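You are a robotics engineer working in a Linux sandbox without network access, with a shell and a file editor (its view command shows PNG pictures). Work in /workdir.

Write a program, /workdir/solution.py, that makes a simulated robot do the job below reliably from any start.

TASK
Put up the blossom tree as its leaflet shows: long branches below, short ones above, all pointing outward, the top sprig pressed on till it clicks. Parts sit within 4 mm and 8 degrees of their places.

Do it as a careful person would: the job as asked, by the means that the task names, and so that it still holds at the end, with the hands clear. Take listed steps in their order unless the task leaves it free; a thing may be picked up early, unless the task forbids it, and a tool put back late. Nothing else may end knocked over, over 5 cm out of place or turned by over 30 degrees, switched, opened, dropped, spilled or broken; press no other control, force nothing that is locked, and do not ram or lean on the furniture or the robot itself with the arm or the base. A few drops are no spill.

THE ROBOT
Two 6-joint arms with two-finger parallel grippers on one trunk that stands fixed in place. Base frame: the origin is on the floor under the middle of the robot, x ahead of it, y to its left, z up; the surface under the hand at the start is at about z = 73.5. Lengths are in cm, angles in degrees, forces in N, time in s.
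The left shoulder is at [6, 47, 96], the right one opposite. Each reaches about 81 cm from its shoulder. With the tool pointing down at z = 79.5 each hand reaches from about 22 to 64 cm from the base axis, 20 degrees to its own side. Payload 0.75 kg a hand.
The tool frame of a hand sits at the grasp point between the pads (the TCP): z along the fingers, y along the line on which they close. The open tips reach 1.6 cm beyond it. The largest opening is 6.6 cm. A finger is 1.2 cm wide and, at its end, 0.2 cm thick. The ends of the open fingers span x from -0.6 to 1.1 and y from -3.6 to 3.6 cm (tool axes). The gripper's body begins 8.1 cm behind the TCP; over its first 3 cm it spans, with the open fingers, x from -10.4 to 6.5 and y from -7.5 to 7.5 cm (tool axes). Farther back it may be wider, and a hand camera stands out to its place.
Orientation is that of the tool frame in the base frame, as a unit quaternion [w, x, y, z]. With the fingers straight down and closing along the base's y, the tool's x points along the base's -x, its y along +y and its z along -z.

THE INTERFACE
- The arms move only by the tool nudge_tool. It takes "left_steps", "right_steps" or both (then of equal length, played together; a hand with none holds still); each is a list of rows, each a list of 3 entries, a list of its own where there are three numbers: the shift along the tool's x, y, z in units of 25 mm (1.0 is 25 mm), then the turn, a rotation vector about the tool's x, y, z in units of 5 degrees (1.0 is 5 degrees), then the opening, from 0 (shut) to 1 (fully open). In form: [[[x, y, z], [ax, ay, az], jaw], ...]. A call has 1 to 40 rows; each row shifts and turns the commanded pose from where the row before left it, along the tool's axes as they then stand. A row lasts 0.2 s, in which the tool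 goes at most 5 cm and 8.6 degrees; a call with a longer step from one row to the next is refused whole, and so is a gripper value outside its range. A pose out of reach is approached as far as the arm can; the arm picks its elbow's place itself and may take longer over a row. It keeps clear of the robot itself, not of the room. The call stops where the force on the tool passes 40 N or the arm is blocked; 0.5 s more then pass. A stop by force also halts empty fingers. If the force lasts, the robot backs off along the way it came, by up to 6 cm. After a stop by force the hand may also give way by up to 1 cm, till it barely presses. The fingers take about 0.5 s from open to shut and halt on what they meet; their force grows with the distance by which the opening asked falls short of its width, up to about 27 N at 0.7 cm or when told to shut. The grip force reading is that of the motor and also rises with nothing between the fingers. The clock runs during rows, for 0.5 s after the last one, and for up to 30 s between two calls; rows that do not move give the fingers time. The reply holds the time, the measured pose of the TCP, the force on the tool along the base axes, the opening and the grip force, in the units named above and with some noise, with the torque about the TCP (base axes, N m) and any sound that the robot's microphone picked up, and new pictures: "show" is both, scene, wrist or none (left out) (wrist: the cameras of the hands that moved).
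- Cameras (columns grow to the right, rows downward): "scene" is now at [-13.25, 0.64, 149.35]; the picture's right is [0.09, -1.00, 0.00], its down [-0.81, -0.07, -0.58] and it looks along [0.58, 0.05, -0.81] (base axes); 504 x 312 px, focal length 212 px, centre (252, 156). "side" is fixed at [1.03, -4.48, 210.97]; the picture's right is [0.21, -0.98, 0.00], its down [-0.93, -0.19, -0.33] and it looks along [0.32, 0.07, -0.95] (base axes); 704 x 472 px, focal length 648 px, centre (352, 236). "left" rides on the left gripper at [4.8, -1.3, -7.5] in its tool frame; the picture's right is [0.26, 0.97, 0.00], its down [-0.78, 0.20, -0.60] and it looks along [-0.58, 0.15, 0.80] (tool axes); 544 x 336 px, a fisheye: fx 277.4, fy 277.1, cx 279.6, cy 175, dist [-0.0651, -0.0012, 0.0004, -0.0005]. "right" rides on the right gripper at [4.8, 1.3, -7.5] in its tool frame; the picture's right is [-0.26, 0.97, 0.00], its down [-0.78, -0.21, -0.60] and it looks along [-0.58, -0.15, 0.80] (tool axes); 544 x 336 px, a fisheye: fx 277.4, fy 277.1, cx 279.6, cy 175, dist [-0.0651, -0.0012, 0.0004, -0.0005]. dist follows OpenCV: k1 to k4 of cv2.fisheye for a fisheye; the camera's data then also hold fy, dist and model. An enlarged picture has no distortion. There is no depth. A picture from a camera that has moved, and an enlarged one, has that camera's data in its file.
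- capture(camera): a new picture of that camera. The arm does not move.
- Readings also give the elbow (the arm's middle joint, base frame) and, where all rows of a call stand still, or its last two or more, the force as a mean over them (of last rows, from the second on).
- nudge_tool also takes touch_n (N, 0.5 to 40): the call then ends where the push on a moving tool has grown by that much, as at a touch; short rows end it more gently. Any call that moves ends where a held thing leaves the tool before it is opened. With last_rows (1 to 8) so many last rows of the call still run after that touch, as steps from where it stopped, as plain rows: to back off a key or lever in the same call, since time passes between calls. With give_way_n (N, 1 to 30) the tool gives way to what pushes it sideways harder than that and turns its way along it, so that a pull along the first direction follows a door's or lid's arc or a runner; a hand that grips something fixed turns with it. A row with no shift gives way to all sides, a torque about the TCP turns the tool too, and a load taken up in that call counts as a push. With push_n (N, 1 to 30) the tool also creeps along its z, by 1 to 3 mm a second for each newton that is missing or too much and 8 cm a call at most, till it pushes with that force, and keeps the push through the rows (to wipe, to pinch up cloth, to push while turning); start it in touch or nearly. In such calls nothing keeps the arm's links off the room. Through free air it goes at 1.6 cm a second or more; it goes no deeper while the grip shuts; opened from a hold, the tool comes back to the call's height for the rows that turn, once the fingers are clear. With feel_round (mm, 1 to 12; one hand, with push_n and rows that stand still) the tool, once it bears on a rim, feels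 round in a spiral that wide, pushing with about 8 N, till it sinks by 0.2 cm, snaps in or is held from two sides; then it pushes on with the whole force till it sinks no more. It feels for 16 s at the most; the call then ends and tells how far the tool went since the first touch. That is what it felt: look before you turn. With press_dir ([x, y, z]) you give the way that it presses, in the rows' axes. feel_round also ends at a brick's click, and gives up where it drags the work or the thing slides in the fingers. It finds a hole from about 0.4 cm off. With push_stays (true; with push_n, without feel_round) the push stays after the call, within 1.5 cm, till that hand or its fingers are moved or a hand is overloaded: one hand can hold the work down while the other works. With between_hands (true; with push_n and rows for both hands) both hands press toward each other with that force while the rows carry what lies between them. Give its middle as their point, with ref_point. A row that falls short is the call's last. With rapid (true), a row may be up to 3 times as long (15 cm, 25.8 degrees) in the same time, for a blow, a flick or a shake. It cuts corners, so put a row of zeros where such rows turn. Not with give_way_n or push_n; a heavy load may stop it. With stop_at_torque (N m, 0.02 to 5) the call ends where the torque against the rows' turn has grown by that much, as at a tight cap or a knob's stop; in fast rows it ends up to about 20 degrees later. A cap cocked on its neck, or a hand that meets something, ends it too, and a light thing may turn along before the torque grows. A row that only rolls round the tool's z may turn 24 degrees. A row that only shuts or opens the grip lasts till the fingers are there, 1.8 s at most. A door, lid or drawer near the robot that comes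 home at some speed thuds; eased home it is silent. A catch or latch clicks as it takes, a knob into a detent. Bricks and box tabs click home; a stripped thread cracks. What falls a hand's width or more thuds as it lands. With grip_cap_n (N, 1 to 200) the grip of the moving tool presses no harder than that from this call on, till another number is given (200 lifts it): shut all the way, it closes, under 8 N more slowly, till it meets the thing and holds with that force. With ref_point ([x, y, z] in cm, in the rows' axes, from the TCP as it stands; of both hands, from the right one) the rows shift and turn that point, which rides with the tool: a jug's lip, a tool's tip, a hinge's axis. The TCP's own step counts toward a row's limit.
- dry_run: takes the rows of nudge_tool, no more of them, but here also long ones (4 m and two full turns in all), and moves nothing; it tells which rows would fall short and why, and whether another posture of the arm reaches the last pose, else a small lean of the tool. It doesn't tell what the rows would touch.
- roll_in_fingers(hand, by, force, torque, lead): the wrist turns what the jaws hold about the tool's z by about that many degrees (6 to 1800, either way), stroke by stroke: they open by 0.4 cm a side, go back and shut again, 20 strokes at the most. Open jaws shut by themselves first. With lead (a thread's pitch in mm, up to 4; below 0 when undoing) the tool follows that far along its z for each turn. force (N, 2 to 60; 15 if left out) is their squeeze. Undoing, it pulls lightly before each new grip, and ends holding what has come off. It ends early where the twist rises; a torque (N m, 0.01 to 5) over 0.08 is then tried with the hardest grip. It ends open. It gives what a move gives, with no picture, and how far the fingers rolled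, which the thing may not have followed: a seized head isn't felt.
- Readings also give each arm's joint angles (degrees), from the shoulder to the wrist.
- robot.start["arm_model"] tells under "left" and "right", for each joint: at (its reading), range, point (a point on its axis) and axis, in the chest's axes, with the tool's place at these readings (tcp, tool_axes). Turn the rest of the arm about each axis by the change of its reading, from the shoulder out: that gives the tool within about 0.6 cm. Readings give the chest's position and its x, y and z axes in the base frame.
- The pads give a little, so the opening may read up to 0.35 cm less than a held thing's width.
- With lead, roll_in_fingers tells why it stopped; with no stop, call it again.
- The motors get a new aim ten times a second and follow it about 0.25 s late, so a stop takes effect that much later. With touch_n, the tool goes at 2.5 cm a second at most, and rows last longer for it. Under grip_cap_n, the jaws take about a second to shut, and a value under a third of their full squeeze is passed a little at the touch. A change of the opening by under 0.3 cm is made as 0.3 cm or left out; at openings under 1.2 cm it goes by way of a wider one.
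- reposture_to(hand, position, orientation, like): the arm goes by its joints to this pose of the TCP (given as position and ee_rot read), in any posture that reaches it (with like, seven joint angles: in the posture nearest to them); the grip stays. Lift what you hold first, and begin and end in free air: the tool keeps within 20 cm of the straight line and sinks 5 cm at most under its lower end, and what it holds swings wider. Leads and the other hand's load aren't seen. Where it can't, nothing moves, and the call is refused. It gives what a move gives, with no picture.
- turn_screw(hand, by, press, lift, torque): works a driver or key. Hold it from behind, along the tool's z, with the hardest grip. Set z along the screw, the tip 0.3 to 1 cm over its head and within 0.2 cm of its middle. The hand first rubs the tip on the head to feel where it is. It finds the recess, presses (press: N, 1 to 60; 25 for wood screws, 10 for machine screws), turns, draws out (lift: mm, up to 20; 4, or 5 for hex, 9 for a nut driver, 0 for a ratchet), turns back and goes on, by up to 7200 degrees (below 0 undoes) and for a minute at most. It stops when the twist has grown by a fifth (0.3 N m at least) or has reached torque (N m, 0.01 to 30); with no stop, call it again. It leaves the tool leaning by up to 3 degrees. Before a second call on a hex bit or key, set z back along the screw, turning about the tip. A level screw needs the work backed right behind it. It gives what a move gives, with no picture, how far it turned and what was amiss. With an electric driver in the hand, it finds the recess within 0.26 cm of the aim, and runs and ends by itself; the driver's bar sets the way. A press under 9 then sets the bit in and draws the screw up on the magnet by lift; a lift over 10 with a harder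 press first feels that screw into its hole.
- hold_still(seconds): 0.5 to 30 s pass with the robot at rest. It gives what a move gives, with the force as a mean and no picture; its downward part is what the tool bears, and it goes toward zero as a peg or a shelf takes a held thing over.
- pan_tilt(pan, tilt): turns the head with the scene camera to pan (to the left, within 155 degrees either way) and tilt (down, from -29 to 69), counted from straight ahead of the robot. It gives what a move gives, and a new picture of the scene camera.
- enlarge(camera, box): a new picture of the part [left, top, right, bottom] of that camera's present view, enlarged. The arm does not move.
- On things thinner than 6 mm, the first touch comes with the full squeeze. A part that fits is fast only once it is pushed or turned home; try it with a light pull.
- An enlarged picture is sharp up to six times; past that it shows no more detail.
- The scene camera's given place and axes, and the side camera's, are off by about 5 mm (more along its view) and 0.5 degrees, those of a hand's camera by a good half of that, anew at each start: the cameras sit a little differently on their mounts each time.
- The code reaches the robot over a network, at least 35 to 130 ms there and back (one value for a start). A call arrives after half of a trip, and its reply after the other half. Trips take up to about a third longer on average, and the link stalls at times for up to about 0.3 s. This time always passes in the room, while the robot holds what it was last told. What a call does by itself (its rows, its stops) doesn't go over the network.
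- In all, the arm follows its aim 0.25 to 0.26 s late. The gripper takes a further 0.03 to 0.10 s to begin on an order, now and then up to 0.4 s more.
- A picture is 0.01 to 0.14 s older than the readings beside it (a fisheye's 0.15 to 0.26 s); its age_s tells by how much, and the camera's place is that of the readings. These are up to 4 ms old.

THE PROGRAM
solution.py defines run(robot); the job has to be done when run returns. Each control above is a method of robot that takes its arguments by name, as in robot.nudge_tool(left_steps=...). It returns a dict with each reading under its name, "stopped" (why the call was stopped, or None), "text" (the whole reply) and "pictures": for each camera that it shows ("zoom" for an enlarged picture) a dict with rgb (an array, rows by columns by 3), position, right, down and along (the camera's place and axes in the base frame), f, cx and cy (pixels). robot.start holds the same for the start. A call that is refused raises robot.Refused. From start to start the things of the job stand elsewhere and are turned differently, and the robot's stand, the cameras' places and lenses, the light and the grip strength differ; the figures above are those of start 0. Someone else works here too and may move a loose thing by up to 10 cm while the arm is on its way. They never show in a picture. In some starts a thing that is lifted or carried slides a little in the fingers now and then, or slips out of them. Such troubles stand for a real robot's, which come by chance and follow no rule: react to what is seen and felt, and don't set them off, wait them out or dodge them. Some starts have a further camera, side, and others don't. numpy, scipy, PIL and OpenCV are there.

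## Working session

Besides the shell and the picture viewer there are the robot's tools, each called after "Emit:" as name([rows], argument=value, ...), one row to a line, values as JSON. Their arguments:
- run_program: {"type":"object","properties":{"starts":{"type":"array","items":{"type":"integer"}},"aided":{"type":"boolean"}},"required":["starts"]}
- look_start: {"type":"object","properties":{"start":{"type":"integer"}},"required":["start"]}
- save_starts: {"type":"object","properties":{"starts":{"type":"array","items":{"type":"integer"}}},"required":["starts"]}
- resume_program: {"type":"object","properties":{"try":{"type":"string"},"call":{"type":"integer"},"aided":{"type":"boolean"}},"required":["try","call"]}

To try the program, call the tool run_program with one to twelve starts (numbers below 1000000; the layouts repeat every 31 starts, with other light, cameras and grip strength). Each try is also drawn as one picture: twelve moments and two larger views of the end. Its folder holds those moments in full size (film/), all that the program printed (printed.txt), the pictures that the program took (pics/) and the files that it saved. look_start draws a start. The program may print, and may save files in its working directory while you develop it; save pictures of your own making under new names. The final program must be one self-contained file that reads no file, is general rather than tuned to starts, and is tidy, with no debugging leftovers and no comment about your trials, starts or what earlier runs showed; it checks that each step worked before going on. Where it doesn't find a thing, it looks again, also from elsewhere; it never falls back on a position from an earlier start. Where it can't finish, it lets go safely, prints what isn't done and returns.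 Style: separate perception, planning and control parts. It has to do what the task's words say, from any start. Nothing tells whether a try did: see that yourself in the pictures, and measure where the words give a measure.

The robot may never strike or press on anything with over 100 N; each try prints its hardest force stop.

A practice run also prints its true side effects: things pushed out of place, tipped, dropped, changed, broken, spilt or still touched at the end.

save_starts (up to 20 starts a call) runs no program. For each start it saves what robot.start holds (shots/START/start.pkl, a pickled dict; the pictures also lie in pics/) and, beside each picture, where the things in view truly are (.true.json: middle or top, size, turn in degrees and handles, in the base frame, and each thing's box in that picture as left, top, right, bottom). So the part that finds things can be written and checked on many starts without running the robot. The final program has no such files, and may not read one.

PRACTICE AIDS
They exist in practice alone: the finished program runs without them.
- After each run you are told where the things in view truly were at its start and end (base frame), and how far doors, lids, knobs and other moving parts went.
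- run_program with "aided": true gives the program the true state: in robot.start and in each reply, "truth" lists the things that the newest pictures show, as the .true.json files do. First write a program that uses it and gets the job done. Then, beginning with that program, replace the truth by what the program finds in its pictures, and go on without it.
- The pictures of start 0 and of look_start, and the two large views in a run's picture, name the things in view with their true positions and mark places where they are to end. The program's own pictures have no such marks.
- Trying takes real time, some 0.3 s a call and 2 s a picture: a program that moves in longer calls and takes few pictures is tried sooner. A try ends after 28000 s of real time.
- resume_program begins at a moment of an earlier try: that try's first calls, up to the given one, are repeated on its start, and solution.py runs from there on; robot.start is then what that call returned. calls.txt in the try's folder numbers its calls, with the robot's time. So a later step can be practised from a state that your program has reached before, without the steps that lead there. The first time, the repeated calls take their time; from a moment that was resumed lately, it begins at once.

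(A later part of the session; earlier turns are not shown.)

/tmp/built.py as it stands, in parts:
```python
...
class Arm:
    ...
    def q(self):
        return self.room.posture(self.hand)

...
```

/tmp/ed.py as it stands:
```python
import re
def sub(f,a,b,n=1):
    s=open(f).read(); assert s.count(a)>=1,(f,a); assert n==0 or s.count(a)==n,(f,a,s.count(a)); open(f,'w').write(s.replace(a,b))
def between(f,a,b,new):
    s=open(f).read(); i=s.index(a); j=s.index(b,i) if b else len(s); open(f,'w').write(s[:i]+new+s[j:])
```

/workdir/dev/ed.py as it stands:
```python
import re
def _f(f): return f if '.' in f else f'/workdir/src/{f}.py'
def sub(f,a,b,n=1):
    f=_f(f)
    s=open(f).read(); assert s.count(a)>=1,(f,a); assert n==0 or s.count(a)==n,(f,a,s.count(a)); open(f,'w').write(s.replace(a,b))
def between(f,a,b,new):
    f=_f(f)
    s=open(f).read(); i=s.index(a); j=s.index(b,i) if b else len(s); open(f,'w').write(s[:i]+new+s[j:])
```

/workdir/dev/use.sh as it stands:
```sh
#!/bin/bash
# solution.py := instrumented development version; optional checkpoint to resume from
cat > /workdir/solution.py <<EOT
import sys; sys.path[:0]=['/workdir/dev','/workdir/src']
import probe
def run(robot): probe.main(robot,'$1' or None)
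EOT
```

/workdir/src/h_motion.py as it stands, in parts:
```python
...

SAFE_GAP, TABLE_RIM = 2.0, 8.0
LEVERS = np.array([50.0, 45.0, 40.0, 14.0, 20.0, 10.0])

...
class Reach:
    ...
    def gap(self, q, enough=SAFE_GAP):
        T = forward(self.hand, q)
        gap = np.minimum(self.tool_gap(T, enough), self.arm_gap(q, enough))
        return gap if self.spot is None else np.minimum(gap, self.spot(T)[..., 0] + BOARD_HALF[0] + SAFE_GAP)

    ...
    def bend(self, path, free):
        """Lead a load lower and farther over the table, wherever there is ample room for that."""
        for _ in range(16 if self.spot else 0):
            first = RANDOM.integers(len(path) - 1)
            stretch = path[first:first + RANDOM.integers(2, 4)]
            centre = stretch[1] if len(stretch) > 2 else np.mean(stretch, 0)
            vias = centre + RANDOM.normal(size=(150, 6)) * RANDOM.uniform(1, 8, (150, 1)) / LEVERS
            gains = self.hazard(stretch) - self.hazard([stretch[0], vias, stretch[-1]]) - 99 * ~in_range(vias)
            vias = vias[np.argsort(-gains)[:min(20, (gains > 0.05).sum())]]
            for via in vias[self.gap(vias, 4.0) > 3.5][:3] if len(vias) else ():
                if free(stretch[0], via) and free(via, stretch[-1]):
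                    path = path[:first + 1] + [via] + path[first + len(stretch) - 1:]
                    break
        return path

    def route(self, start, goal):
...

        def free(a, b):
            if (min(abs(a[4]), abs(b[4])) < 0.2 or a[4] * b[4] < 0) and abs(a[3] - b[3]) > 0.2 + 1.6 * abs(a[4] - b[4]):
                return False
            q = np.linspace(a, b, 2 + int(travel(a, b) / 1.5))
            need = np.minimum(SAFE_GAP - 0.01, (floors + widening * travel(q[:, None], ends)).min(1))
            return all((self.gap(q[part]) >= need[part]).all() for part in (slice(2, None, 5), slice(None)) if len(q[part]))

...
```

```bash
cd /workdir && cat > dev/q.py <<'EOF'
from ed import *
sub('src/h_motion.py','SAFE_GAP, TABLE_RIM = 2.0, 8.0\n','SAFE_GAP, AMPLE_GAP, TABLE_RIM = 2.0, 3.2, 8.0\n')
sub('src/h_motion.py','def free(a, b):','def free(a, b, wanted=SAFE_GAP):')
sub('src/h_motion.py','need = np.minimum(SAFE_GAP - 0.01, (floors','need = np.minimum(wanted - 0.01, (floors')
sub('src/h_motion.py','return all((self.gap(q[part]) >= need[part])','return all((self.gap(q[part], wanted) >= need[part])')
sub('src/h_motion.py','''            for via in vias[self.gap(vias, 4.0) > 3.5][:3] if len(vias) else ():
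                if free(stretch[0], via) and free(via, stretch[-1]):''','''            for via in vias[self.gap(vias, 4.0) > AMPLE_GAP][:5] if len(vias) else ():
                if free(stretch[0], via, AMPLE_GAP) and free(via, stretch[-1], AMPLE_GAP):''')
sub('src/h_motion.py','range(16 if self.spot else 0)','range(40 if self.spot else 0)')
sub('src/h_motion.py','min(20, (gains > 0.05).sum())','min(40, (gains > 0.05).sum())')
EOF
dev/py dev/q.py && time dev/py dev/p21.py 061; grep -n "def clearance" -A16 src/c_shapes.py
```

```text
163 routes; length risk stops front<4 outside high tight straightwrist
[72.31  5.28  3.63  2.71  3.    2.99  9.87  2.8 ]
[66.33  2.23  4.67  1.12  0.94  1.09 12.33  2.97]
cpu 0.27914650065030655 0.9336682980000006
65:def clearance(things, balls, enough=3.0):
66-    """Least gap, up to `enough`, between the things (shape, pose) and each set of balls (last but one axis)."""
67-    flat = np.ascontiguousarray(balls.reshape(-1, 4).T, dtype=np.float32)
68-    gap = np.full(flat.shape[1], enough, np.float32)
69-    for shape, T in things:
70-        middle = apply(T, shape.middle).astype(np.float32)
71-        reach = (np.abs(T[:3, :3]) @ (shape.high - shape.middle) + enough).astype(np.float32)
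72-        near = np.flatnonzero(np.abs(flat[2] - middle[2]) - flat[3] < reach[2])
73-        for axis in (1, 0):
74-            near = near[np.abs(flat[axis, near] - middle[axis]) - flat[3, near] < reach[axis]]
75-        if len(near):
76-            gap[near] = np.minimum(gap[near], shape.distance(apply(inv(T), flat[:3, near].T)) - flat[3, near])
77-    return gap.reshape(balls.shape[:-1]).min(-1)
78-
79-
80-def in_sight(things, eyes, X, skip=1.3):
81-    """Whether nothing stands between each eye and each point; the last `skip` cm before a point don't count."""
real	0m58.378s
user	0m57.900s
sys	0m0.122s
```

```bash
cd /workdir && cp -r src backup/src_v15 && dev/use.sh
```

```text
(no output)
```

Emit:
run_program(starts=[462,463,464,465,466,467,468,480,481,484,486,487])

```text
start 462: the program ran to its end; ended at 921 s after 535 calls; force stops 0; side effects: none; picture: runs/066_start462/film.png
truly, at the start (base frame, cm): blue glazed pot middle [46.6, -6.5, 77.1], turned -124.0 degrees; tree trunk middle [36.3, -35.6, 81.8], turned -85.0 degrees; long branch middle [26.0, 10.4, 76.5], turned -112.0 degrees; long branch middle [24.3, -6.2, 76.6], turned -132.0 degrees; long branch middle [50.7, 12.6, 78.8], turned 90.0 degrees; long branch middle [59.9, 12.6, 78.8], turned 90.0 degrees; short branch middle [55.6, -21.4, 76.4], turned -72.0 degrees; short branch middle [40.7, -27.9, 76.0], turned 144.0 degrees; short branch middle [49.4, -25.8, 78.7], turned -90.0 degrees; top sprig middle [58.1, -31.3, 75.5], turned 178.0 degrees; blossom tree work board middle [57.7, -7.3, 75.4], turned -90.0 degrees
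truly, at the end (base frame, cm): blue glazed pot middle [46.6, -6.5, 77.1], turned -124.0 degrees; tree trunk middle [46.6, -6.5, 85.0], turned 56.0 degrees; long branch middle [36.3, -8.4, 86.4], turned -169.0 degrees; long branch middle [48.5, -16.7, 87.4], turned -79.0 degrees; long branch middle [44.6, 3.8, 87.2], turned 101.0 degrees; long branch middle [56.8, -4.5, 86.6], turned 11.0 degrees; short branch middle [50.1, -1.7, 91.5], turned 56.0 degrees; short branch middle [49.9, -11.4, 91.9], turned -54.0 degrees; short branch middle [40.8, -4.8, 92.3], turned 166.0 degrees; top sprig middle [46.4, -6.3, 95.8], turned 136.0 degrees
Setback: the right hand was held up on its way.
DONE
off 0.00/0.0 0.00/0.0 0.00/0.0 0.00/0.0 0.00/0.0 0.00/0.0 0.00/0.0 0.00/0.0 cpu 148 wall 1278

start 463: the program ran to its end; ended at 1077 s after 614 calls; force stops 0; side effects: none; picture: runs/066_start463/film.png
truly, at the start (base frame, cm): blue glazed pot middle [53.5, -3.1, 77.1], turned -124.0 degrees; tree trunk middle [36.6, -5.5, 82.9], turned -89.0 degrees; long branch middle [35.5, 19.2, 75.5], turned 111.0 degrees; long branch middle [43.6, 14.5, 78.8], turned 91.0 degrees; long branch middle [52.8, 14.6, 78.8], turned 91.0 degrees; long branch middle [62.0, 14.7, 78.8], turned 91.0 degrees; short branch middle [31.5, -25.8, 76.3], turned -154.0 degrees; short branch middle [39.2, -16.3, 75.8], turned -173.0 degrees; short branch middle [54.9, -17.5, 76.4], turned 146.0 degrees; top sprig middle [64.8, -18.4, 75.5], turned -106.0 degrees; blossom tree work board middle [60.1, -5.2, 75.4], turned -89.0 degrees
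truly, at the end (base frame, cm): blue glazed pot middle [50.4, -5.5, 77.1], turned -127.0 degrees; tree trunk middle [50.4, -5.5, 85.0], turned 143.0 degrees; long branch middle [40.1, -7.1, 87.2], turned -172.0 degrees; long branch middle [60.7, -3.9, 87.4], turned 8.0 degrees; long branch middle [48.9, 4.8, 86.6], turned 98.0 degrees; long branch middle [52.0, -15.8, 86.4], turned -82.0 degrees; short branch middle [55.5, -2.4, 91.9], turned 33.0 degrees; short branch middle [45.7, -1.8, 91.5], turned 143.0 degrees; short branch middle [48.5, -11.1, 92.3], turned -107.0 degrees; top sprig middle [50.3, -5.2, 95.8], turned 113.0 degrees
truly, parts that move: red gift box right front ear turns from 90 (shut) to 0 (open) degrees: -0 at the start, -0 to -0 on the way, -0 at the end; red gift box left front ear turns from 90 (shut) to 0 (open) degrees: -0 at the start, -0 to -0 on the way, -0 at the end; red gift box front wall turns from 90 (shut) to 0 (open) degrees: 0 at the start, 0 to 0 on the way, 0 at the end
Setback: the fingers missed the long.
DONE
off 0.00/0.0 0.00/0.0 0.00/0.0 0.00/0.0 0.00/0.0 0.00/0.0 0.00/0.0 0.00/0.0 cpu 176 wall 1470

start 464: the program ran to its end; ended at 934 s after 534 calls; force stops 0; side effects: none; picture: runs/066_start464/film.png
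truly, at the start (base frame, cm): blue glazed pot middle [59.7, -11.5, 77.1], turned 164.0 degrees; tree trunk middle [43.6, -1.3, 82.7], turned -30.0 degrees; long branch middle [34.0, 13.9, 78.8], turned 90.0 degrees; long branch middle [43.2, 13.9, 78.8], turned 90.0 degrees; long branch middle [57.1, 6.5, 77.1], turned -71.0 degrees; long branch middle [58.3, 27.1, 75.1], turned 147.0 degrees; short branch middle [30.4, -6.7, 75.9], turned 129.0 degrees; short branch middle [34.0, -34.5, 75.8], turned -158.0 degrees; short branch middle [56.2, -38.5, 75.5], turned -27.0 degrees; top sprig middle [38.4, -15.7, 75.5], turned -141.0 degrees; blossom tree work board middle [59.5, -6.0, 75.4], turned -90.0 degrees
truly, at the end (base frame, cm): blue glazed pot middle [56.3, -11.9, 77.1], turned 180.0 degrees; tree trunk middle [56.3, -11.9, 85.0], turned 0.0 degrees; long branch middle [63.8, -19.2, 86.6], turned -45.0 degrees; long branch middle [63.6, -4.5, 87.2], turned 45.0 degrees; long branch middle [49.0, -4.6, 86.4], turned 135.0 degrees; long branch middle [49.0, -19.3, 87.4], turned -135.0 degrees; short branch middle [62.3, -12.2, 91.5], turned 0.0 degrees; short branch middle [54.1, -17.5, 91.9], turned -110.0 degrees; short branch middle [54.5, -6.2, 92.3], turned 110.0 degrees; top sprig middle [56.3, -11.7, 95.8], turned 94.0 degrees
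truly, parts that move: red gift box right front ear turns from 90 (shut) to 0 (open) degrees: -0 at the start, -0 to -0 on the way, -0 at the end; red gift box left front ear turns from 90 (shut) to 0 (open) degrees: -0 at the start, -0 to -0 on the way, -0 at the end; red gift box front wall turns from 90 (shut) to 0 (open) degrees: 0 at the start, 0 to 0 on the way, 0 at the end
Setback: the fingers missed the short.
DONE
off 0.00/0.0 0.00/0.0 0.00/0.0 0.00/0.0 0.00/0.0 0.00/0.0 0.00/0.0 0.00/0.0 cpu 136 wall 1223

start 465: the program ran to its end; ended at 847 s after 495 calls; force stops 0; side effects: none; picture: runs/066_start465/film.png
truly, at the start (base frame, cm): blue glazed pot middle [54.2, 0.1, 77.1], turned 177.0 degrees; tree trunk middle [38.6, 3.0, 82.9], turned -89.0 degrees; long branch middle [37.1, 28.1, 75.5], turned 93.0 degrees; long branch middle [41.1, 13.4, 75.9], turned -7.0 degrees; long branch middle [51.2, 21.4, 75.9], turned -64.0 degrees; long branch middle [60.2, 22.1, 77.1], turned -81.0 degrees; short branch middle [37.5, -11.3, 76.8], turned 83.0 degrees; short branch middle [63.4, -24.1, 75.9], turned -51.0 degrees; short branch middle [44.5, -20.7, 76.4], turned -63.0 degrees; top sprig middle [54.8, 12.1, 75.5], turned 83.0 degrees; blossom tree work board middle [62.1, 3.5, 75.4], turned -89.0 degrees
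truly, at the end (base frame, cm): blue glazed pot middle [50.9, 2.6, 77.1], turned 179.0 degrees; tree trunk middle [50.9, 2.6, 85.0], turned -2.0 degrees; long branch middle [43.8, 10.3, 86.4], turned 133.0 degrees; long branch middle [58.0, -5.0, 86.6], turned -47.0 degrees; long branch middle [58.5, 9.8, 87.2], turned 43.0 degrees; long branch middle [43.3, -4.5, 87.4], turned -137.0 degrees; short branch middle [48.5, -2.8, 91.9], turned -112.0 degrees; short branch middle [56.9, 2.2, 91.5], turned -2.0 degrees; short branch middle [49.3, 8.4, 92.3], turned 108.0 degrees; top sprig middle [50.9, 2.9, 95.8], turned 85.0 degrees
truly, parts that move: red gift box left front ear turns from 90 (shut) to 0 (open) degrees: -0 at the start, -0 to -0 on the way, -0 at the end; red gift box right front ear turns from 90 (shut) to 0 (open) degrees: -0 at the start, -0 to -0 on the way, -0 at the end; red gift box front wall turns from 90 (shut) to 0 (open) degrees: 0 at the start, 0 to 0 on the way, 0 at the end
DONE
off 0.00/0.0 0.00/0.0 0.00/0.0 0.00/0.0 0.00/0.0 0.00/0.0 0.00/0.0 0.00/0.0 cpu 159 wall 1233

start 466: the program ran to its end; ended at 1383 s after 836 calls; force stops 0; side effects: none; picture: runs/066_start466/film.png
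truly, at the start (base frame, cm): blue glazed pot middle [54.0, -4.1, 77.1], turned -107.0 degrees; tree trunk middle [34.8, -12.1, 79.8], turned -85.0 degrees; long branch middle [36.2, 18.9, 78.8], turned 88.0 degrees; long branch middle [45.4, 18.6, 78.8], turned 88.0 degrees; long branch middle [54.6, 18.4, 78.8], turned 88.0 degrees; long branch middle [63.8, 18.1, 78.8], turned 88.0 degrees; short branch middle [63.9, -21.6, 76.4], turned 143.0 degrees; short branch middle [38.0, -26.0, 75.5], turned 97.0 degrees; short branch middle [53.6, -19.2, 76.3], turned -93.0 degrees; top sprig middle [43.2, -11.5, 75.5], turned -108.0 degrees; blossom tree work board middle [61.1, -1.7, 75.4], turned -92.0 degrees
truly, at the end (base frame, cm): blue glazed pot middle [54.0, -4.1, 77.1], turned -107.0 degrees; tree trunk middle [54.0, -4.1, 85.0], turned -17.0 degrees; long branch middle [49.1, 5.0, 86.4], turned 118.0 degrees; long branch middle [63.2, 0.9, 87.2], turned 28.0 degrees; long branch middle [44.9, -9.1, 87.4], turned -152.0 degrees; long branch middle [59.0, -13.3, 86.6], turned -62.0 degrees; short branch middle [50.3, -8.8, 91.9], turned -127.0 degrees; short branch middle [53.9, 1.8, 92.3], turned 93.0 degrees; short branch middle [59.7, -6.1, 91.5], turned -17.0 degrees; top sprig middle [54.1, -3.9, 95.8], turned 80.0 degrees
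truly, parts that move: red gift box front wall turns from 90 (shut) to 0 (open) degrees: 0 at the start, 0 to 0 on the way, 0 at the end; red gift box right front ear turns from 90 (shut) to 0 (open) degrees: -0 at the start, -0 to -0 on the way, -0 at the end; red gift box left front ear turns from 90 (shut) to 0 (open) degrees: -0 at the start, -0 to -0 on the way, -0 at the end
Setback: the right arm can't reach that far.
Setback: the right arm can't reach that far.
Setback: the right arm can't reach that far.
DONE
off 0.00/0.0 0.00/0.0 0.00/0.0 0.00/0.0 0.00/0.0 0.00/0.0 0.00/0.0 0.00/0.0 cpu 161 wall 1818

start 467: the program ran to its end; ended at 813 s after 480 calls; force stops 0; side effects: none; picture: runs/066_start467/film.png
truly, at the start (base frame, cm): blue glazed pot middle [53.9, 2.0, 77.1], turned -90.0 degrees; tree trunk middle [40.3, -4.2, 82.7], turned -148.0 degrees; long branch middle [32.3, 27.3, 75.5], turned 105.0 degrees; long branch middle [42.2, 25.7, 75.4], turned -69.0 degrees; long branch middle [52.9, 21.9, 78.8], turned 90.0 degrees; long branch middle [63.6, 26.9, 75.5], turned 89.0 degrees; short branch middle [38.2, -17.9, 76.4], turned 77.0 degrees; short branch middle [60.5, -26.2, 75.9], turned -84.0 degrees; short branch middle [48.6, -10.3, 76.4], turned -118.0 degrees; top sprig middle [43.7, -20.7, 75.5], turned -12.0 degrees; blossom tree work board middle [59.9, 2.0, 75.4], turned -90.0 degrees
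truly, at the end (base frame, cm): blue glazed pot middle [50.8, 4.3, 77.1], turned -91.0 degrees; tree trunk middle [50.9, 4.3, 85.0], turned 89.0 degrees; long branch middle [58.4, 11.6, 86.6], turned 44.0 degrees; long branch middle [43.3, -2.9, 86.4], turned -136.0 degrees; long branch middle [43.7, 11.9, 87.2], turned 134.0 degrees; long branch middle [58.1, -3.2, 87.4], turned -46.0 degrees; short branch middle [56.3, 2.0, 91.9], turned -21.0 degrees; short branch middle [45.1, 2.6, 92.3], turned -161.0 degrees; short branch middle [51.2, 10.3, 91.5], turned 89.0 degrees; top sprig middle [50.6, 4.4, 95.8], turned 170.0 degrees
truly, parts that move: red gift box front wall turns from 90 (shut) to 0 (open) degrees: 0 at the start, 0 to 0 on the way, 0 at the end; red gift box right front ear turns from 90 (shut) to 0 (open) degrees: -0 at the start, -0 to -0 on the way, -0 at the end; red gift box left front ear turns from 90 (shut) to 0 (open) degrees: -0 at the start, -0 to -0 on the way, -0 at the end
DONE
off 0.00/0.0 0.00/0.0 0.00/0.0 0.00/0.0 0.00/0.0 0.00/0.0 0.00/0.0 0.00/0.0 cpu 157 wall 1240

start 468: the program ran to its end; ended at 857 s after 497 calls; force stops 0; side effects: none; picture: runs/066_start468/film.png
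truly, at the start (base frame, cm): blue glazed pot middle [47.0, 2.4, 77.1], turned -12.0 degrees; tree trunk middle [33.6, 4.0, 82.9], turned -92.0 degrees; long branch middle [37.7, 19.9, 77.1], turned 96.0 degrees; long branch middle [41.5, 23.6, 78.8], turned 88.0 degrees; long branch middle [50.7, 23.3, 78.8], turned 88.0 degrees; long branch middle [55.8, 21.2, 77.1], turned -99.0 degrees; short branch middle [43.6, -27.8, 75.5], turned -137.0 degrees; short branch middle [62.0, -7.1, 76.4], turned -3.0 degrees; short branch middle [44.2, -19.3, 76.4], turned 2.0 degrees; top sprig middle [31.0, -6.0, 75.5], turned 63.0 degrees; blossom tree work board middle [57.1, 3.1, 75.4], turned -92.0 degrees
truly, at the end (base frame, cm): blue glazed pot middle [47.0, 2.4, 77.1], turned -12.0 degrees; tree trunk middle [47.0, 2.4, 85.0], turned -11.0 degrees; long branch middle [52.9, -6.3, 86.6], turned -56.0 degrees; long branch middle [41.2, 11.0, 86.4], turned 124.0 degrees; long branch middle [55.7, 8.2, 87.2], turned 34.0 degrees; long branch middle [38.4, -3.4, 87.4], turned -146.0 degrees; short branch middle [43.7, -2.6, 91.9], turned -121.0 degrees; short branch middle [46.3, 8.3, 92.3], turned 99.0 degrees; short branch middle [52.8, 1.0, 91.5], turned -11.0 degrees; top sprig middle [47.1, 2.6, 95.8], turned 75.0 degrees
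DONE
off 0.00/0.0 0.00/0.0 0.00/0.0 0.00/0.0 0.00/0.0 0.00/0.0 0.00/0.0 0.00/0.0 cpu 144 wall 1185

start 480: the program ran to its end; ended at 1032 s after 580 calls; force stops 0; side effects: none; picture: runs/066_start480/film.png
truly, at the start (base frame, cm): blue glazed pot middle [53.8, -0.9, 77.1], turned -90.0 degrees; tree trunk middle [40.6, -6.4, 82.7], turned -4.0 degrees; long branch middle [34.4, 19.0, 78.8], turned 90.0 degrees; long branch middle [43.6, 19.0, 78.8], turned 90.0 degrees; long branch middle [52.8, 19.0, 78.8], turned 90.0 degrees; long branch middle [67.1, 32.6, 75.1], turned -56.0 degrees; short branch middle [50.0, -33.4, 74.9], turned 168.0 degrees; short branch middle [41.4, -34.3, 75.5], turned 100.0 degrees; short branch middle [31.4, -0.3, 75.9], turned 131.0 degrees; top sprig middle [60.3, -12.9, 75.5], turned 79.0 degrees; blossom tree work board middle [59.8, -1.0, 75.4], turned -90.0 degrees
truly, at the end (base frame, cm): blue glazed pot middle [50.5, 1.6, 77.1], turned -71.0 degrees; tree trunk middle [50.5, 1.6, 85.0], turned 18.0 degrees; long branch middle [55.2, 10.9, 87.2], turned 63.0 degrees; long branch middle [59.8, -3.2, 86.6], turned -27.0 degrees; long branch middle [41.2, 6.3, 86.4], turned 153.0 degrees; long branch middle [45.8, -7.7, 87.4], turned -117.0 degrees; short branch middle [47.0, 6.4, 92.3], turned 128.0 degrees; short branch middle [50.0, -4.4, 91.9], turned -92.0 degrees; short branch middle [56.3, 3.2, 91.5], turned 18.0 degrees; top sprig middle [50.4, 1.8, 95.8], turned 103.0 degrees
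truly, parts that move: red gift box left front ear turns from 90 (shut) to 0 (open) degrees: -0 at the start, -0 to -0 on the way, -0 at the end; red gift box front wall turns from 90 (shut) to 0 (open) degrees: 0 at the start, 0 to 0 on the way, 0 at the end; red gift box right front ear turns from 90 (shut) to 0 (open) degrees: -0 at the start, -0 to -0 on the way, -0 at the end
Setback: the right arm stopped: stopped in row 4 (right hand): the held thing left the tool; the commanded pose is now the measured one.
DONE
off 0.00/0.0 0.00/0.0 0.00/0.0 0.00/0.0 0.00/0.0 0.00/0.0 0.00/0.0 0.00/0.0 cpu 196 wall 1441

start 481: the program ran to its end; ended at 1066 s after 612 calls; force stops 0; side effects: none; picture: runs/066_start481/film.png
truly, at the start (base frame, cm): blue glazed pot middle [61.3, -14.6, 77.1], turned -23.0 degrees; tree trunk middle [40.4, -10.2, 82.7], turned 11.0 degrees; long branch middle [36.0, 16.6, 78.8], turned 88.0 degrees; long branch middle [46.0, 20.8, 75.6], turned 103.0 degrees; long branch middle [54.4, 16.0, 78.8], turned 88.0 degrees; long branch middle [54.8, 27.9, 75.1], turned -36.0 degrees; short branch middle [32.6, -30.0, 76.3], turned -29.0 degrees; short branch middle [52.8, 1.7, 76.4], turned 86.0 degrees; short branch middle [36.7, 1.3, 76.4], turned 38.0 degrees; top sprig middle [50.9, -32.1, 75.2], turned -26.0 degrees; blossom tree work board middle [60.9, -4.1, 75.4], turned -92.0 degrees
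truly, at the end (base frame, cm): blue glazed pot middle [48.2, -9.7, 77.1], turned -24.0 degrees; tree trunk middle [48.2, -9.7, 85.0], turned -26.0 degrees; long branch middle [44.7, 0.1, 86.4], turned 109.0 degrees; long branch middle [58.0, -6.2, 87.2], turned 19.0 degrees; long branch middle [51.7, -19.5, 86.6], turned -71.0 degrees; long branch middle [38.4, -13.2, 87.4], turned -161.0 degrees; short branch middle [53.5, -12.5, 91.5], turned -26.0 degrees; short branch middle [43.8, -13.7, 91.9], turned -136.0 degrees; short branch middle [49.0, -3.8, 92.3], turned 84.0 degrees; top sprig middle [48.4, -9.5, 95.8], turned 50.0 degrees
truly, parts that move: red gift box right front ear turns from 90 (shut) to 0 (open) degrees: -0 at the start, -0 to -0 on the way, -0 at the end; red gift box front wall turns from 90 (shut) to 0 (open) degrees: 0 at the start, 0 to 0 on the way, 0 at the end; red gift box left front ear turns from 90 (shut) to 0 (open) degrees: -0 at the start, -0 to -0 on the way, -0 at the end
Setback: the left hand was held up on its way.
Setback: the right arm stopped: stopped in row 19 (right hand): the held thing left the tool; the commanded pose is now the measured one.
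DONE
off 0.00/0.0 0.00/0.0 0.00/0.0 0.00/0.0 0.00/0.0 0.00/0.0 0.00/0.0 0.00/0.0 cpu 196 wall 1451

start 484: the program ran to its end; ended at 1567 s after 820 calls; force stops 0; side effects: none; picture: runs/066_start484/film.png
truly, at the start (base frame, cm): blue glazed pot middle [63.9, -15.2, 77.1], turned 75.0 degrees; tree trunk middle [53.0, 1.5, 78.8], turned -65.0 degrees; long branch middle [35.5, 18.2, 75.4], turned 116.0 degrees; long branch middle [43.3, 19.1, 75.4], turned 44.0 degrees; long branch middle [54.7, 12.1, 78.8], turned 92.0 degrees; long branch middle [63.9, 12.3, 78.8], turned 92.0 degrees; short branch middle [36.2, -29.0, 76.0], turned 128.0 degrees; short branch middle [50.1, -29.5, 76.4], turned 108.0 degrees; short branch middle [58.0, -33.7, 76.3], turned -100.0 degrees; top sprig middle [47.8, -18.7, 75.5], turned -148.0 degrees; blossom tree work board middle [62.4, -7.7, 75.4], turned -88.0 degrees
truly, at the end (base frame, cm): blue glazed pot middle [55.6, -12.9, 77.1], turned 108.0 degrees; tree trunk middle [55.6, -12.9, 85.0], turned 18.0 degrees; long branch middle [60.3, -3.6, 87.2], turned 63.0 degrees; long branch middle [46.3, -8.1, 86.4], turned 153.0 degrees; long branch middle [64.9, -17.7, 86.6], turned -27.0 degrees; long branch middle [50.8, -22.2, 87.4], turned -117.0 degrees; short branch middle [55.1, -18.8, 91.9], turned -92.0 degrees; short branch middle [52.1, -8.0, 92.3], turned 128.0 degrees; short branch middle [61.4, -11.3, 91.5], turned 18.0 degrees; top sprig middle [55.5, -12.6, 95.8], turned 107.0 degrees
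truly, parts that move: red gift box left back ear turns from 90 (shut) to 0 (open) degrees: 0 at the start, 0 to 0 on the way, 0 at the end; red gift box left outer wall turns from 90 (shut) to 0 (open) degrees: 0 at the start, 0 to 0 on the way, 0 at the end; red gift box left wall top turns from 90 (shut) to 0 (open) degrees: -0 at the start, -0 to -0 on the way, -0 at the end; red gift box left lid wing turns from 90 (shut) to 0 (open) degrees: 0 at the start, 0 to 0 on the way, 0 at the end; red gift box front wall turns from 90 (shut) to 0 (open) degrees: 0 at the start, 0 to 0 on the way, 0 at the end; red gift box left front ear turns from 90 (shut) to 0 (open) degrees: -0 at the start, -0 to -0 on the way, -0 at the end; red gift box right front ear turns from 90 (shut) to 0 (open) degrees: -0 at the start, -0 to -0 on the way, -0 at the end; red gift box left inner wall turns from 90 (shut) to 0 (open) degrees: -0 at the start, -0 to -0 on the way, -0 at the end
Setback: the trunk is not where it was.
Setback: the trunk is not where it was.
Setback: the left hand was held up on its way.
Setback: the left hand was held up on its way.
Setback: the sprig or its seat has moved.
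DONE
off 0.00/0.0 0.00/0.0 0.00/0.0 0.00/0.0 0.00/0.0 0.00/0.0 0.00/0.0 0.00/0.0 cpu 294 wall 1990

start 486: the program ran to its end; ended at 836 s after 515 calls; force stops 0; side effects: none; picture: runs/066_start486/film.png
truly, at the start (base frame, cm): blue glazed pot middle [50.7, -6.3, 77.1], turned 26.0 degrees; tree trunk middle [33.6, 1.7, 82.7], turned 164.0 degrees; long branch middle [30.5, 16.6, 78.8], turned 90.0 degrees; long branch middle [39.7, 16.5, 78.8], turned 90.0 degrees; long branch middle [48.9, 16.5, 78.8], turned 90.0 degrees; long branch middle [62.0, 12.9, 75.9], turned 102.0 degrees; short branch middle [36.3, -14.7, 76.4], turned 47.0 degrees; short branch middle [21.5, -35.0, 75.1], turned -129.0 degrees; short branch middle [39.4, -24.0, 76.4], turned -153.0 degrees; top sprig middle [55.3, -22.4, 75.5], turned 89.0 degrees; blossom tree work board middle [55.9, -3.5, 75.4], turned -90.0 degrees; blossom tree leaflet middle [75.8, -3.7, 87.7], turned -90.0 degrees
truly, at the end (base frame, cm): blue glazed pot middle [50.7, -6.3, 77.1], turned 26.0 degrees; tree trunk middle [50.7, -6.3, 85.0], turned 27.0 degrees; long branch middle [40.7, -3.2, 86.4], turned 162.0 degrees; long branch middle [47.6, -16.2, 87.4], turned -108.0 degrees; long branch middle [60.6, -9.4, 86.6], turned -18.0 degrees; long branch middle [53.8, 3.7, 87.2], turned 72.0 degrees; short branch middle [46.5, -2.1, 92.3], turned 137.0 degrees; short branch middle [51.2, -12.2, 91.9], turned -83.0 degrees; short branch middle [56.1, -3.7, 91.5], turned 27.0 degrees; top sprig middle [50.7, -6.0, 95.8], turned 84.0 degrees
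Setback: the left arm stopped: stopped in row 6 (left hand): the held thing left the tool; the commanded pose is now the measured one.
DONE
off 0.00/0.0 0.00/0.0 0.00/0.0 0.00/0.0 0.00/0.0 0.00/0.0 0.00/0.0 0.00/0.0 cpu 126 wall 1202

start 487: the program ran to its end; ended at 992 s after 540 calls; force stops 0; side effects: none; picture: runs/066_start487/film.png
truly, at the start (base frame, cm): blue glazed pot middle [48.0, 3.1, 77.1], turned 58.0 degrees; tree trunk middle [31.5, 17.0, 78.8], turned 2.0 degrees; long branch middle [33.3, 27.6, 75.4], turned 124.0 degrees; long branch middle [40.4, 21.4, 78.8], turned 92.0 degrees; long branch middle [49.6, 21.7, 78.8], turned 92.0 degrees; long branch middle [60.3, 29.6, 75.3], turned 80.0 degrees; short branch middle [60.0, -15.2, 76.4], turned 161.0 degrees; short branch middle [26.1, -8.1, 75.3], turned -172.0 degrees; short branch middle [41.0, -10.8, 75.8], turned 42.0 degrees; top sprig middle [51.2, -25.2, 75.5], turned -48.0 degrees; blossom tree work board middle [57.4, 2.0, 75.4], turned -88.0 degrees; blossom tree leaflet middle [77.2, 2.6, 87.7], turned -88.0 degrees
truly, at the end (base frame, cm): blue glazed pot middle [48.0, 3.2, 77.1], turned 58.0 degrees; tree trunk middle [48.0, 3.2, 85.0], turned -121.0 degrees; long branch middle [58.1, 5.7, 86.4], turned 14.0 degrees; long branch middle [50.5, -6.9, 87.2], turned -76.0 degrees; long branch middle [45.5, 13.3, 87.4], turned 104.0 degrees; long branch middle [37.8, 0.7, 86.6], turned -166.0 degrees; short branch middle [44.7, -1.8, 91.5], turned -121.0 degrees; short branch middle [53.8, 1.8, 92.3], turned -11.0 degrees; short branch middle [44.4, 8.0, 91.9], turned 129.0 degrees; top sprig middle [47.9, 3.4, 95.8], turned 103.0 degrees
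Setback: the long has moved.
DONE
off 0.00/0.0 0.00/0.0 0.00/0.0 0.00/0.0 0.00/0.0 0.00/0.0 0.00/0.0 0.00/0.0 cpu 117 wall 1287
```

```bash
cd /workdir && cp backup/solution_v14.py solution.py && grep -H "SETBACK\| force \|!!" runs/066_*/log.txt | grep -v "heard: click" | cut -c6-190; dev/py dev/p20.py 066
```

```text
066_start462/log.txt:[114 241s]   force right [9.7, 7.1, -15.5] follow
066_start462/log.txt:[114 241s]   SETBACK the right hand was held up on its way
066_start462/log.txt:[515 904s]   !! nudge_tool None heard: snap
066_start463/log.txt:[330 590s]  SETBACK the fingers missed the long
066_start463/log.txt:[352 647s]   force left [15.5, -7.6, -4.0] follow
066_start463/log.txt:[353 652s]   force left [16.5, -8.1, -2.2] follow
066_start463/log.txt:[356 669s]   force left [15.4, -7.5, -3.9] follow
066_start463/log.txt:[599 1058s]   !! nudge_tool None heard: snap
066_start464/log.txt:[340 618s]  SETBACK the fingers missed the short
066_start464/log.txt:[519 916s]   !! nudge_tool None heard: snap
066_start465/log.txt:[388 690s]    force left [12.2, -11.0, 0.9] settle
066_start465/log.txt:[389 691s]    force left [11.3, -13.0, 0.8] settle
066_start465/log.txt:[390 693s]    force left [11.7, -12.9, 1.0] follow
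066_start465/log.txt:[477 829s]   !! nudge_tool None heard: snap
066_start466/log.txt:[114 228s]    force right [13.8, 10.0, -0.5] follow
066_start466/log.txt:[287 530s]   force left [14.1, -8.2, -3.1] follow
066_start466/log.txt:[521 914s]  force right [-12.2, -9.8, -3.4] follow
066_start466/log.txt:[531 925s]    force right [13.6, 12.0, 1.8] settle
066_start466/log.txt:[533 929s]    force right [13.4, 12.8, 1.8] settle
066_start466/log.txt:[537 931s]    SETBACK the right arm can't reach that far
066_start466/log.txt:[660 1121s]  force left [13.5, -8.6, -1.1] follow
066_start466/log.txt:[694 1178s]    SETBACK the right arm can't reach that far
066_start466/log.txt:[767 1284s]    SETBACK the right arm can't reach that far
066_start466/log.txt:[767 1284s]    SETBACK the right arm can't reach that far
066_start466/log.txt:[772 1289s]    force right [11.5, 11.1, 2.1] follow
066_start466/log.txt:[818 1365s]   !! nudge_tool None heard: snap
066_start467/log.txt:[465 794s]   !! nudge_tool None heard: snap
066_start468/log.txt:[228 404s]    force left [12.8, -10.0, -0.4] follow
066_start468/log.txt:[482 838s]   !! nudge_tool None heard: snap
066_start480/log.txt:[81 172s]  !! nudge_tool stopped in row 4 (right hand): the held thing left the tool; the commanded pose is now the measured one 
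066_start480/log.txt:[81 172s]  SETBACK the right arm stopped: stopped in row 4 (right hand): the held thing left the tool; the commanded pose is now the measured one
066_start480/log.txt:[143 300s]  force left [11.0, -10.5, -5.9] follow
066_start480/log.txt:[144 301s]  force left [12.4, -10.0, -4.9] follow
066_start480/log.txt:[388 702s]    force right [12.1, 12.2, 0.7] settle
066_start480/log.txt:[389 704s]    force right [11.2, 11.8, 1.4] settle
066_start480/log.txt:[492 873s]    force left [13.6, -11.6, 2.0] settle
066_start480/log.txt:[493 874s]    force left [13.2, -12.1, 1.6] settle
066_start480/log.txt:[494 876s]    force left [14.3, -12.2, 1.7] settle
066_start480/log.txt:[495 878s]    force left [13.9, -11.5, 1.2] settle
066_start480/log.txt:[496 880s]    force left [13.9, -11.9, 2.0] settle
066_start480/log.txt:[562 1013s]   !! nudge_tool None heard: snap
066_start481/log.txt:[23 40s] force left [-12.2, 10.4, -2.2] follow
066_start481/log.txt:[248 491s]    force left [11.6, -10.9, -2.6] follow
066_start481/log.txt:[274 526s]   force left [15.0, -12.5, -6.5] follow
066_start481/log.txt:[275 528s]   force left [19.8, -15.0, -12.6] follow
066_start481/log.txt:[276 529s]   SETBACK the left hand was held up on its way
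066_start481/log.txt:[444 804s]  !! nudge_tool stopped in row 19 (right hand): the held thing left the tool; the commanded pose is now the measured one heard: thud
066_start481/log.txt:[444 804s]  SETBACK the right arm stopped: stopped in row 19 (right hand): the held thing left the tool; the commanded pose is now the measured one
066_start481/log.txt:[594 1049s]   !! nudge_tool None heard: snap
066_start484/log.txt:[170 346s]  SETBACK the trunk is not where it was
066_start484/log.txt:[182 382s]  SETBACK the trunk is not where it was
066_start484/log.txt:[309 599s]   force left [13.3, -8.5, -4.4] follow
066_start484/log.txt:[310 600s]   force left [10.0, -9.2, -10.1] follow
066_start484/log.txt:[311 602s]   force left [7.6, -7.1, -14.0] follow
066_start484/log.txt:[311 602s]   SETBACK the left hand was held up on its way
066_start484/log.txt:[336 655s]   force left [14.8, -11.2, -10.9] follow
066_start484/log.txt:[337 656s]   force left [19.9, -13.8, -13.9] follow
066_start484/log.txt:[338 657s]   force left [17.2, -13.5, -15.6] follow
066_start484/log.txt:[338 657s]   SETBACK the left hand was held up on its way
066_start484/log.txt:[677 1298s]    force right [13.1, 9.8, 1.9] follow
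066_start484/log.txt:[681 1300s]    force right [13.2, 9.2, 1.1] follow
066_start484/log.txt:[742 1424s]    SETBACK the sprig or its seat has moved
066_start484/log.txt:[804 1548s]   !! nudge_tool None heard: snap
066_start486/log.txt:[160 293s]  !! nudge_tool stopped in row 6 (left hand): the held thing left the tool; the commanded pose is now the measured one heard: thud
066_start486/log.txt:[160 293s]  SETBACK the left arm stopped: stopped in row 6 (left hand): the held thing left the tool; the commanded pose is now the measured one
066_start486/log.txt:[215 379s]    force left [-8.9, 12.4, 5.8] follow
066_start486/log.txt:[219 382s]   force left [-2.0, 2.0, 17.1] follow
066_start486/log.txt:[497 817s]   !! nudge_tool None heard: snap
066_start487/log.txt:[238 491s]  SETBACK the long has moved
066_start487/log.txt:[290 586s]    force left [10.6, -15.4, -0.6] follow
066_start487/log.txt:[525 972s]   !! nudge_tool None heard: snap
way 989 per try
  front <-3:0.000 <0:0.001 <2:0.005 <4:0.016 <6:0.038 <8:0.076 <10:0.131 <14:0.250 risk 0.0123
  left <-3:0.001 <0:0.002 <2:0.006 <4:0.010 <6:0.017 <8:0.027 <10:0.046 <14:0.096 risk 0.0058
  right <-3:0.006 <0:0.011 <2:0.017 <4:0.026 <6:0.044 <8:0.066 <10:0.090 <14:0.141 risk 0.0120
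  height [11. 22. 31. 42.]
ends 15 per try
  front <-3:0.000 <0:0.000 <2:0.000 <4:0.028 <6:0.056 <8:0.111 <10:0.156 <14:0.283 risk 0.0140
  left <-3:0.000 <0:0.000 <2:0.000 <4:0.000 <6:0.000 <8:0.000 <10:0.000 <14:0.050 risk 0.0024
  right <-3:0.000 <0:0.000 <2:0.000 <4:0.000 <6:0.022 <8:0.022 <10:0.033 <14:0.067 risk 0.0042
  height [11. 18. 25. 31.]
```

```bash
cd /workdir && show(){ awk -v a=$2 -v b=$3 '{n=substr($1,2)+0} n>=a && n<=b' runs/066_start$1/log.txt | grep -v "anchor\|seats\|best_put\|takes" | cut -c1-165; }; echo 466; show 466 500 560; echo ...; show 466 670 700; echo ...; show 466 755 800
```

```text
466
[503 878s]  obs r:sh 12/12 l:sh 6/7 s:sh 15/16 -> short 0.12cm 2.2d 
[503 878s] ---- step short cpu 113
[503 878s] hand_over short site2 [  37   29   97 -130  -68  120] [ 59  42 118 -10 -71 127]
[509 889s]  obs r:sh 13/14 l:sh 3/4 -> short 0.05cm 0.3d 
[510 891s]  settle 0.15 0.3d -> 0.15 0.3d in 0
[511 893s]  slide come_up [-0.01 -0.05  0.04] 0.1d F [-2.7, -4.7, 3.3]
[512 896s]  shut right 1.34 9.9
[513 897s]  shut right 1.28 29.4
[518 900s]  obs l:sh 19/20 r:sh 14/16 s:sh 16/19 -> short 0.18cm 2.0d 
[518 900s] ---- step short cpu 115
[518 900s] insert short  [ 43  53  29 -13  72  56]
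[521 914s]  force right [-12.2, -9.8, -3.4] follow
[525 919s]  obs l:sh 16/18 r:sh 10/12 s:sh 8/9 l:tr 48/60 r:tr 50/66 s:tr 52/68 -> short 0.09cm 0.9d  trunk 0.04cm 0.1d 
[525 919s]  offset [ 0.1  -0.09  3.06] [ 0.4 -0.8 -0. ] F [-8.9, -8.6, -1.7]
[525 919s]  fix short 
[525 919s]   enter short 
[529 922s]    obs l:sh 15/17 r:sh 10/10 s:sh 7/8 l:tr 46/58 r:tr 52/71 s:tr 50/68 -> short 0.02cm 0.1d  trunk 0.01cm 0.0d 
[529 922s]    offset [-0.09 -0.06  2.62] [-0.1 -0.  -0.1] F [-11.6, -9.4, -2.3]
[531 925s]    force right [13.6, 12.0, 1.8] settle
[533 929s]    force right [13.4, 12.8, 1.8] settle
[533 929s]    settle 0.37 0.3d -> 0.05 0.3d in 3
[534 931s]    slide enter [-0.31  0.25 -0.67] 0.6d F [7.9, 8.2, 2.1]
[537 931s]    obs l:sh 15/17 r:sh 8/9 s:sh 5/7 l:tr 44/57 r:tr 52/71 s:tr 49/66 -> short 0.11cm 3.3d  trunk 0.01cm 0.2d 
[537 931s]    offset [0.17 0.2  2.05] [ 2.1 -3.   0.8] F [7.9, 8.2, 2.1]
[537 931s]   enter short 
[537 931s]    SETBACK the right arm can't reach that far
[537 931s]    slide enter [ 0.31 -0.09  0.52] 3.7d F [7.9, 8.2, 2.1]
[537 931s]   part_from short 
[541 934s]    obs l:sh 15/18 r:sh 12/13 s:sh 11/11 l:tr 46/54 r:tr 55/73 s:tr 49/67 -> short 0.01cm 0.7d  trunk 0.02cm 0.0d 
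[541 934s]    offset [0.18 0.19 3.82] [ 3.1 -3.4  0.5] F [-9.6, -11.2, -3.2]
[541 934s] stand_clear
[542 936s]  shut right 1.22 26.7
[542 936s]  retreat left
[542 936s]  retreat right
[542 936s]  park left
[546 953s] survey
[556 954s]  obs s:po 34/45 -> pot 0.02cm 0.1d 
[556 954s]  obs s:tr 73/109 -> trunk 0.02cm 0.1d 
[556 954s]  parts sh[35  6]/50? sure 1 of 2
[556 954s] ---- step short cpu 123
[556 954s] measure short
[558 954s]  obs r:sh 12/14 s:sh 0/0 -> short 0.06cm 2.6d 
[558 954s] hand_over short site1 [ 63  36  78 -55  21 -73] [19 26 96 73 66  9]
...
[674 1148s]  obs r:sh 13/14 l:sh 5/7 -> short 0.06cm 0.4d 
[675 1149s]  settle 0.14 0.4d -> 0.14 0.4d in 0
[676 1151s]  slide come_up [ 0.03  0.14 -0.02] 0.6d F [-4.1, -6.7, 1.0]
[677 1154s]  shut right 1.31 9.9
[678 1156s]  shut right 1.23 27.0
[683 1159s]  obs l:sh 11/17 r:sh 12/15 s:sh 11/11 -> short 0.05cm 0.8d 
[683 1159s] ---- step short cpu 132
[683 1159s] insert short  [ 42  53  29 -12  71  57]
[690 1176s]  obs l:sh 14/16 r:sh 9/11 s:sh 8/8 l:tr 64/75 r:tr 56/75 s:tr 50/68 -> short 0.02cm 1.5d  trunk 0.04cm 0.2d 
[690 1176s]  offset [0.18 0.15 3.08] [ 1.  -1.3 -0. ] F [-1.6, -0.7, 0.7]
[690 1176s]  fix short 
[690 1176s]   enter short 
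[694 1178s]    obs l:sh 13/13 r:sh 8/9 s:sh 8/8 l:tr 63/74 r:tr 55/73 s:tr 50/68 -> short 0.05cm 1.5d  trunk 0.02cm 0.0d 
[694 1178s]    offset [-0.03  0.01  2.67] [ 0.6 -0.7  1.2] F [-5.1, -4.0, -0.8]
[694 1178s]    SETBACK the right arm can't reach that far
[694 1178s]   part_from short 
[698 1181s]    obs l:sh 13/13 r:sh 10/12 s:sh 10/11 l:tr 64/74 r:tr 57/76 s:tr 50/67 -> short 0.03cm 0.8d  trunk 0.04cm 0.0d 
[698 1181s]    offset [ 0.02 -0.05  3.48] [ 0.9 -1.4  1.4] F [-9.4, -8.9, -1.9]
[698 1181s] stand_clear
[699 1183s]  shut right 1.15 25.0
[699 1183s]  retreat left
[699 1183s]  retreat right
[699 1183s]  park left
...
[756 1269s]    obs l:sh 12/12 r:sh 9/10 s:sh 8/9 l:tr 49/57 r:tr 57/75 s:tr 51/68 -> short 0.02cm 0.2d  trunk 0.03cm 0.0d 
[756 1269s]    offset [-0.11  0.02  2.71] [0.3 0.  0.2] F [-10.3, -9.4, -1.3]
[763 1282s]    settle 0.18 0.5d -> 0.08 0.3d in 6
[764 1284s]    slide enter [-0.26  0.22 -0.52] 0.6d F [11.5, 10.5, 3.1]
[767 1284s]    obs l:sh 10/11 r:sh 7/8 s:sh 5/6 l:tr 45/55 r:tr 54/74 s:tr 48/65 -> short 0.10cm 3.3d  trunk 0.06cm 0.9d 
[767 1284s]    offset [0.16 0.14 1.89] [ 2.3 -3.8 -0.9] F [11.5, 10.5, 3.1]
[767 1284s]   enter short 
[767 1284s]    SETBACK the right arm can't reach that far
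[767 1284s]    slide enter [ 0.41 -0.21  0.61] 4.5d F [11.5, 10.5, 3.1]
[767 1284s]   part_from short 
[767 1284s]    SETBACK the right arm can't reach that far
[767 1284s]    slide part_from [ 0.67 -0.41  1.52] 0.0d F [11.5, 10.5, 3.1]
[770 1284s]    obs l:sh 10/12 r:sh 7/8 s:sh 5/6 l:tr 45/55 r:tr 54/72 s:tr 48/67 -> short 0.04cm 0.5d  trunk 0.01cm 0.1d 
[770 1284s]    offset [0.18 0.15 1.89] [ 2.5 -4.2 -0.9] F [11.5, 10.5, 3.1]
[772 1289s]    force right [11.5, 11.1, 2.1] follow
[772 1289s] stand_clear
[772 1289s]  retreat left
[772 1289s]  retreat right
[772 1289s]  park left
[773 1294s]  park right
[774 1297s] survey
[784 1298s]  obs s:po 82/99 -> pot 0.06cm 0.0d 
[784 1298s]  obs s:tr 76/109 -> trunk 0.04cm 0.4d 
[784 1298s]  parts sh[59 -6]/4? sure 1 of 2
[784 1298s] ---- step short cpu 147
[784 1298s] revisit short right
[787 1305s]  obs r:tr 26/32 s:tr 52/69 -> trunk 0.07cm 0.3d 
[787 1305s]  obs r:sh 4/5 s:sh 9/10 -> short 0.08cm 1.4d 
[787 1305s]  offset [-0.03 -0.01  0.05] [-0.1  1.4 -0.3] F None
[787 1305s] ---- step sprig cpu 148
[787 1305s] pick_up sprig right site0 cost 1.9
[790 1322s]  obs r:sp 11/11 -> sprig 0.02cm 0.7d 
[791 1323s]  settle 0.07 0.3d -> 0.07 0.3d in 0
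[792 1325s]  slide come_up [-0.06  0.06 -0.03] 0.4d F [8.5, 5.5, -3.3]
[793 1328s]  shut right 1.71 10.0
[794 1330s]  shut right 1.7 9.4
[795 1332s]  measure sprig
[797 1332s]   obs r:sp 5/7 s:sp 9/10 -> sprig 0.05cm 1.1d 
[797 1332s] ---- step sprig cpu 155
[797 1332s] insert sprig  [ 56  42  63 -64  57  90]
```

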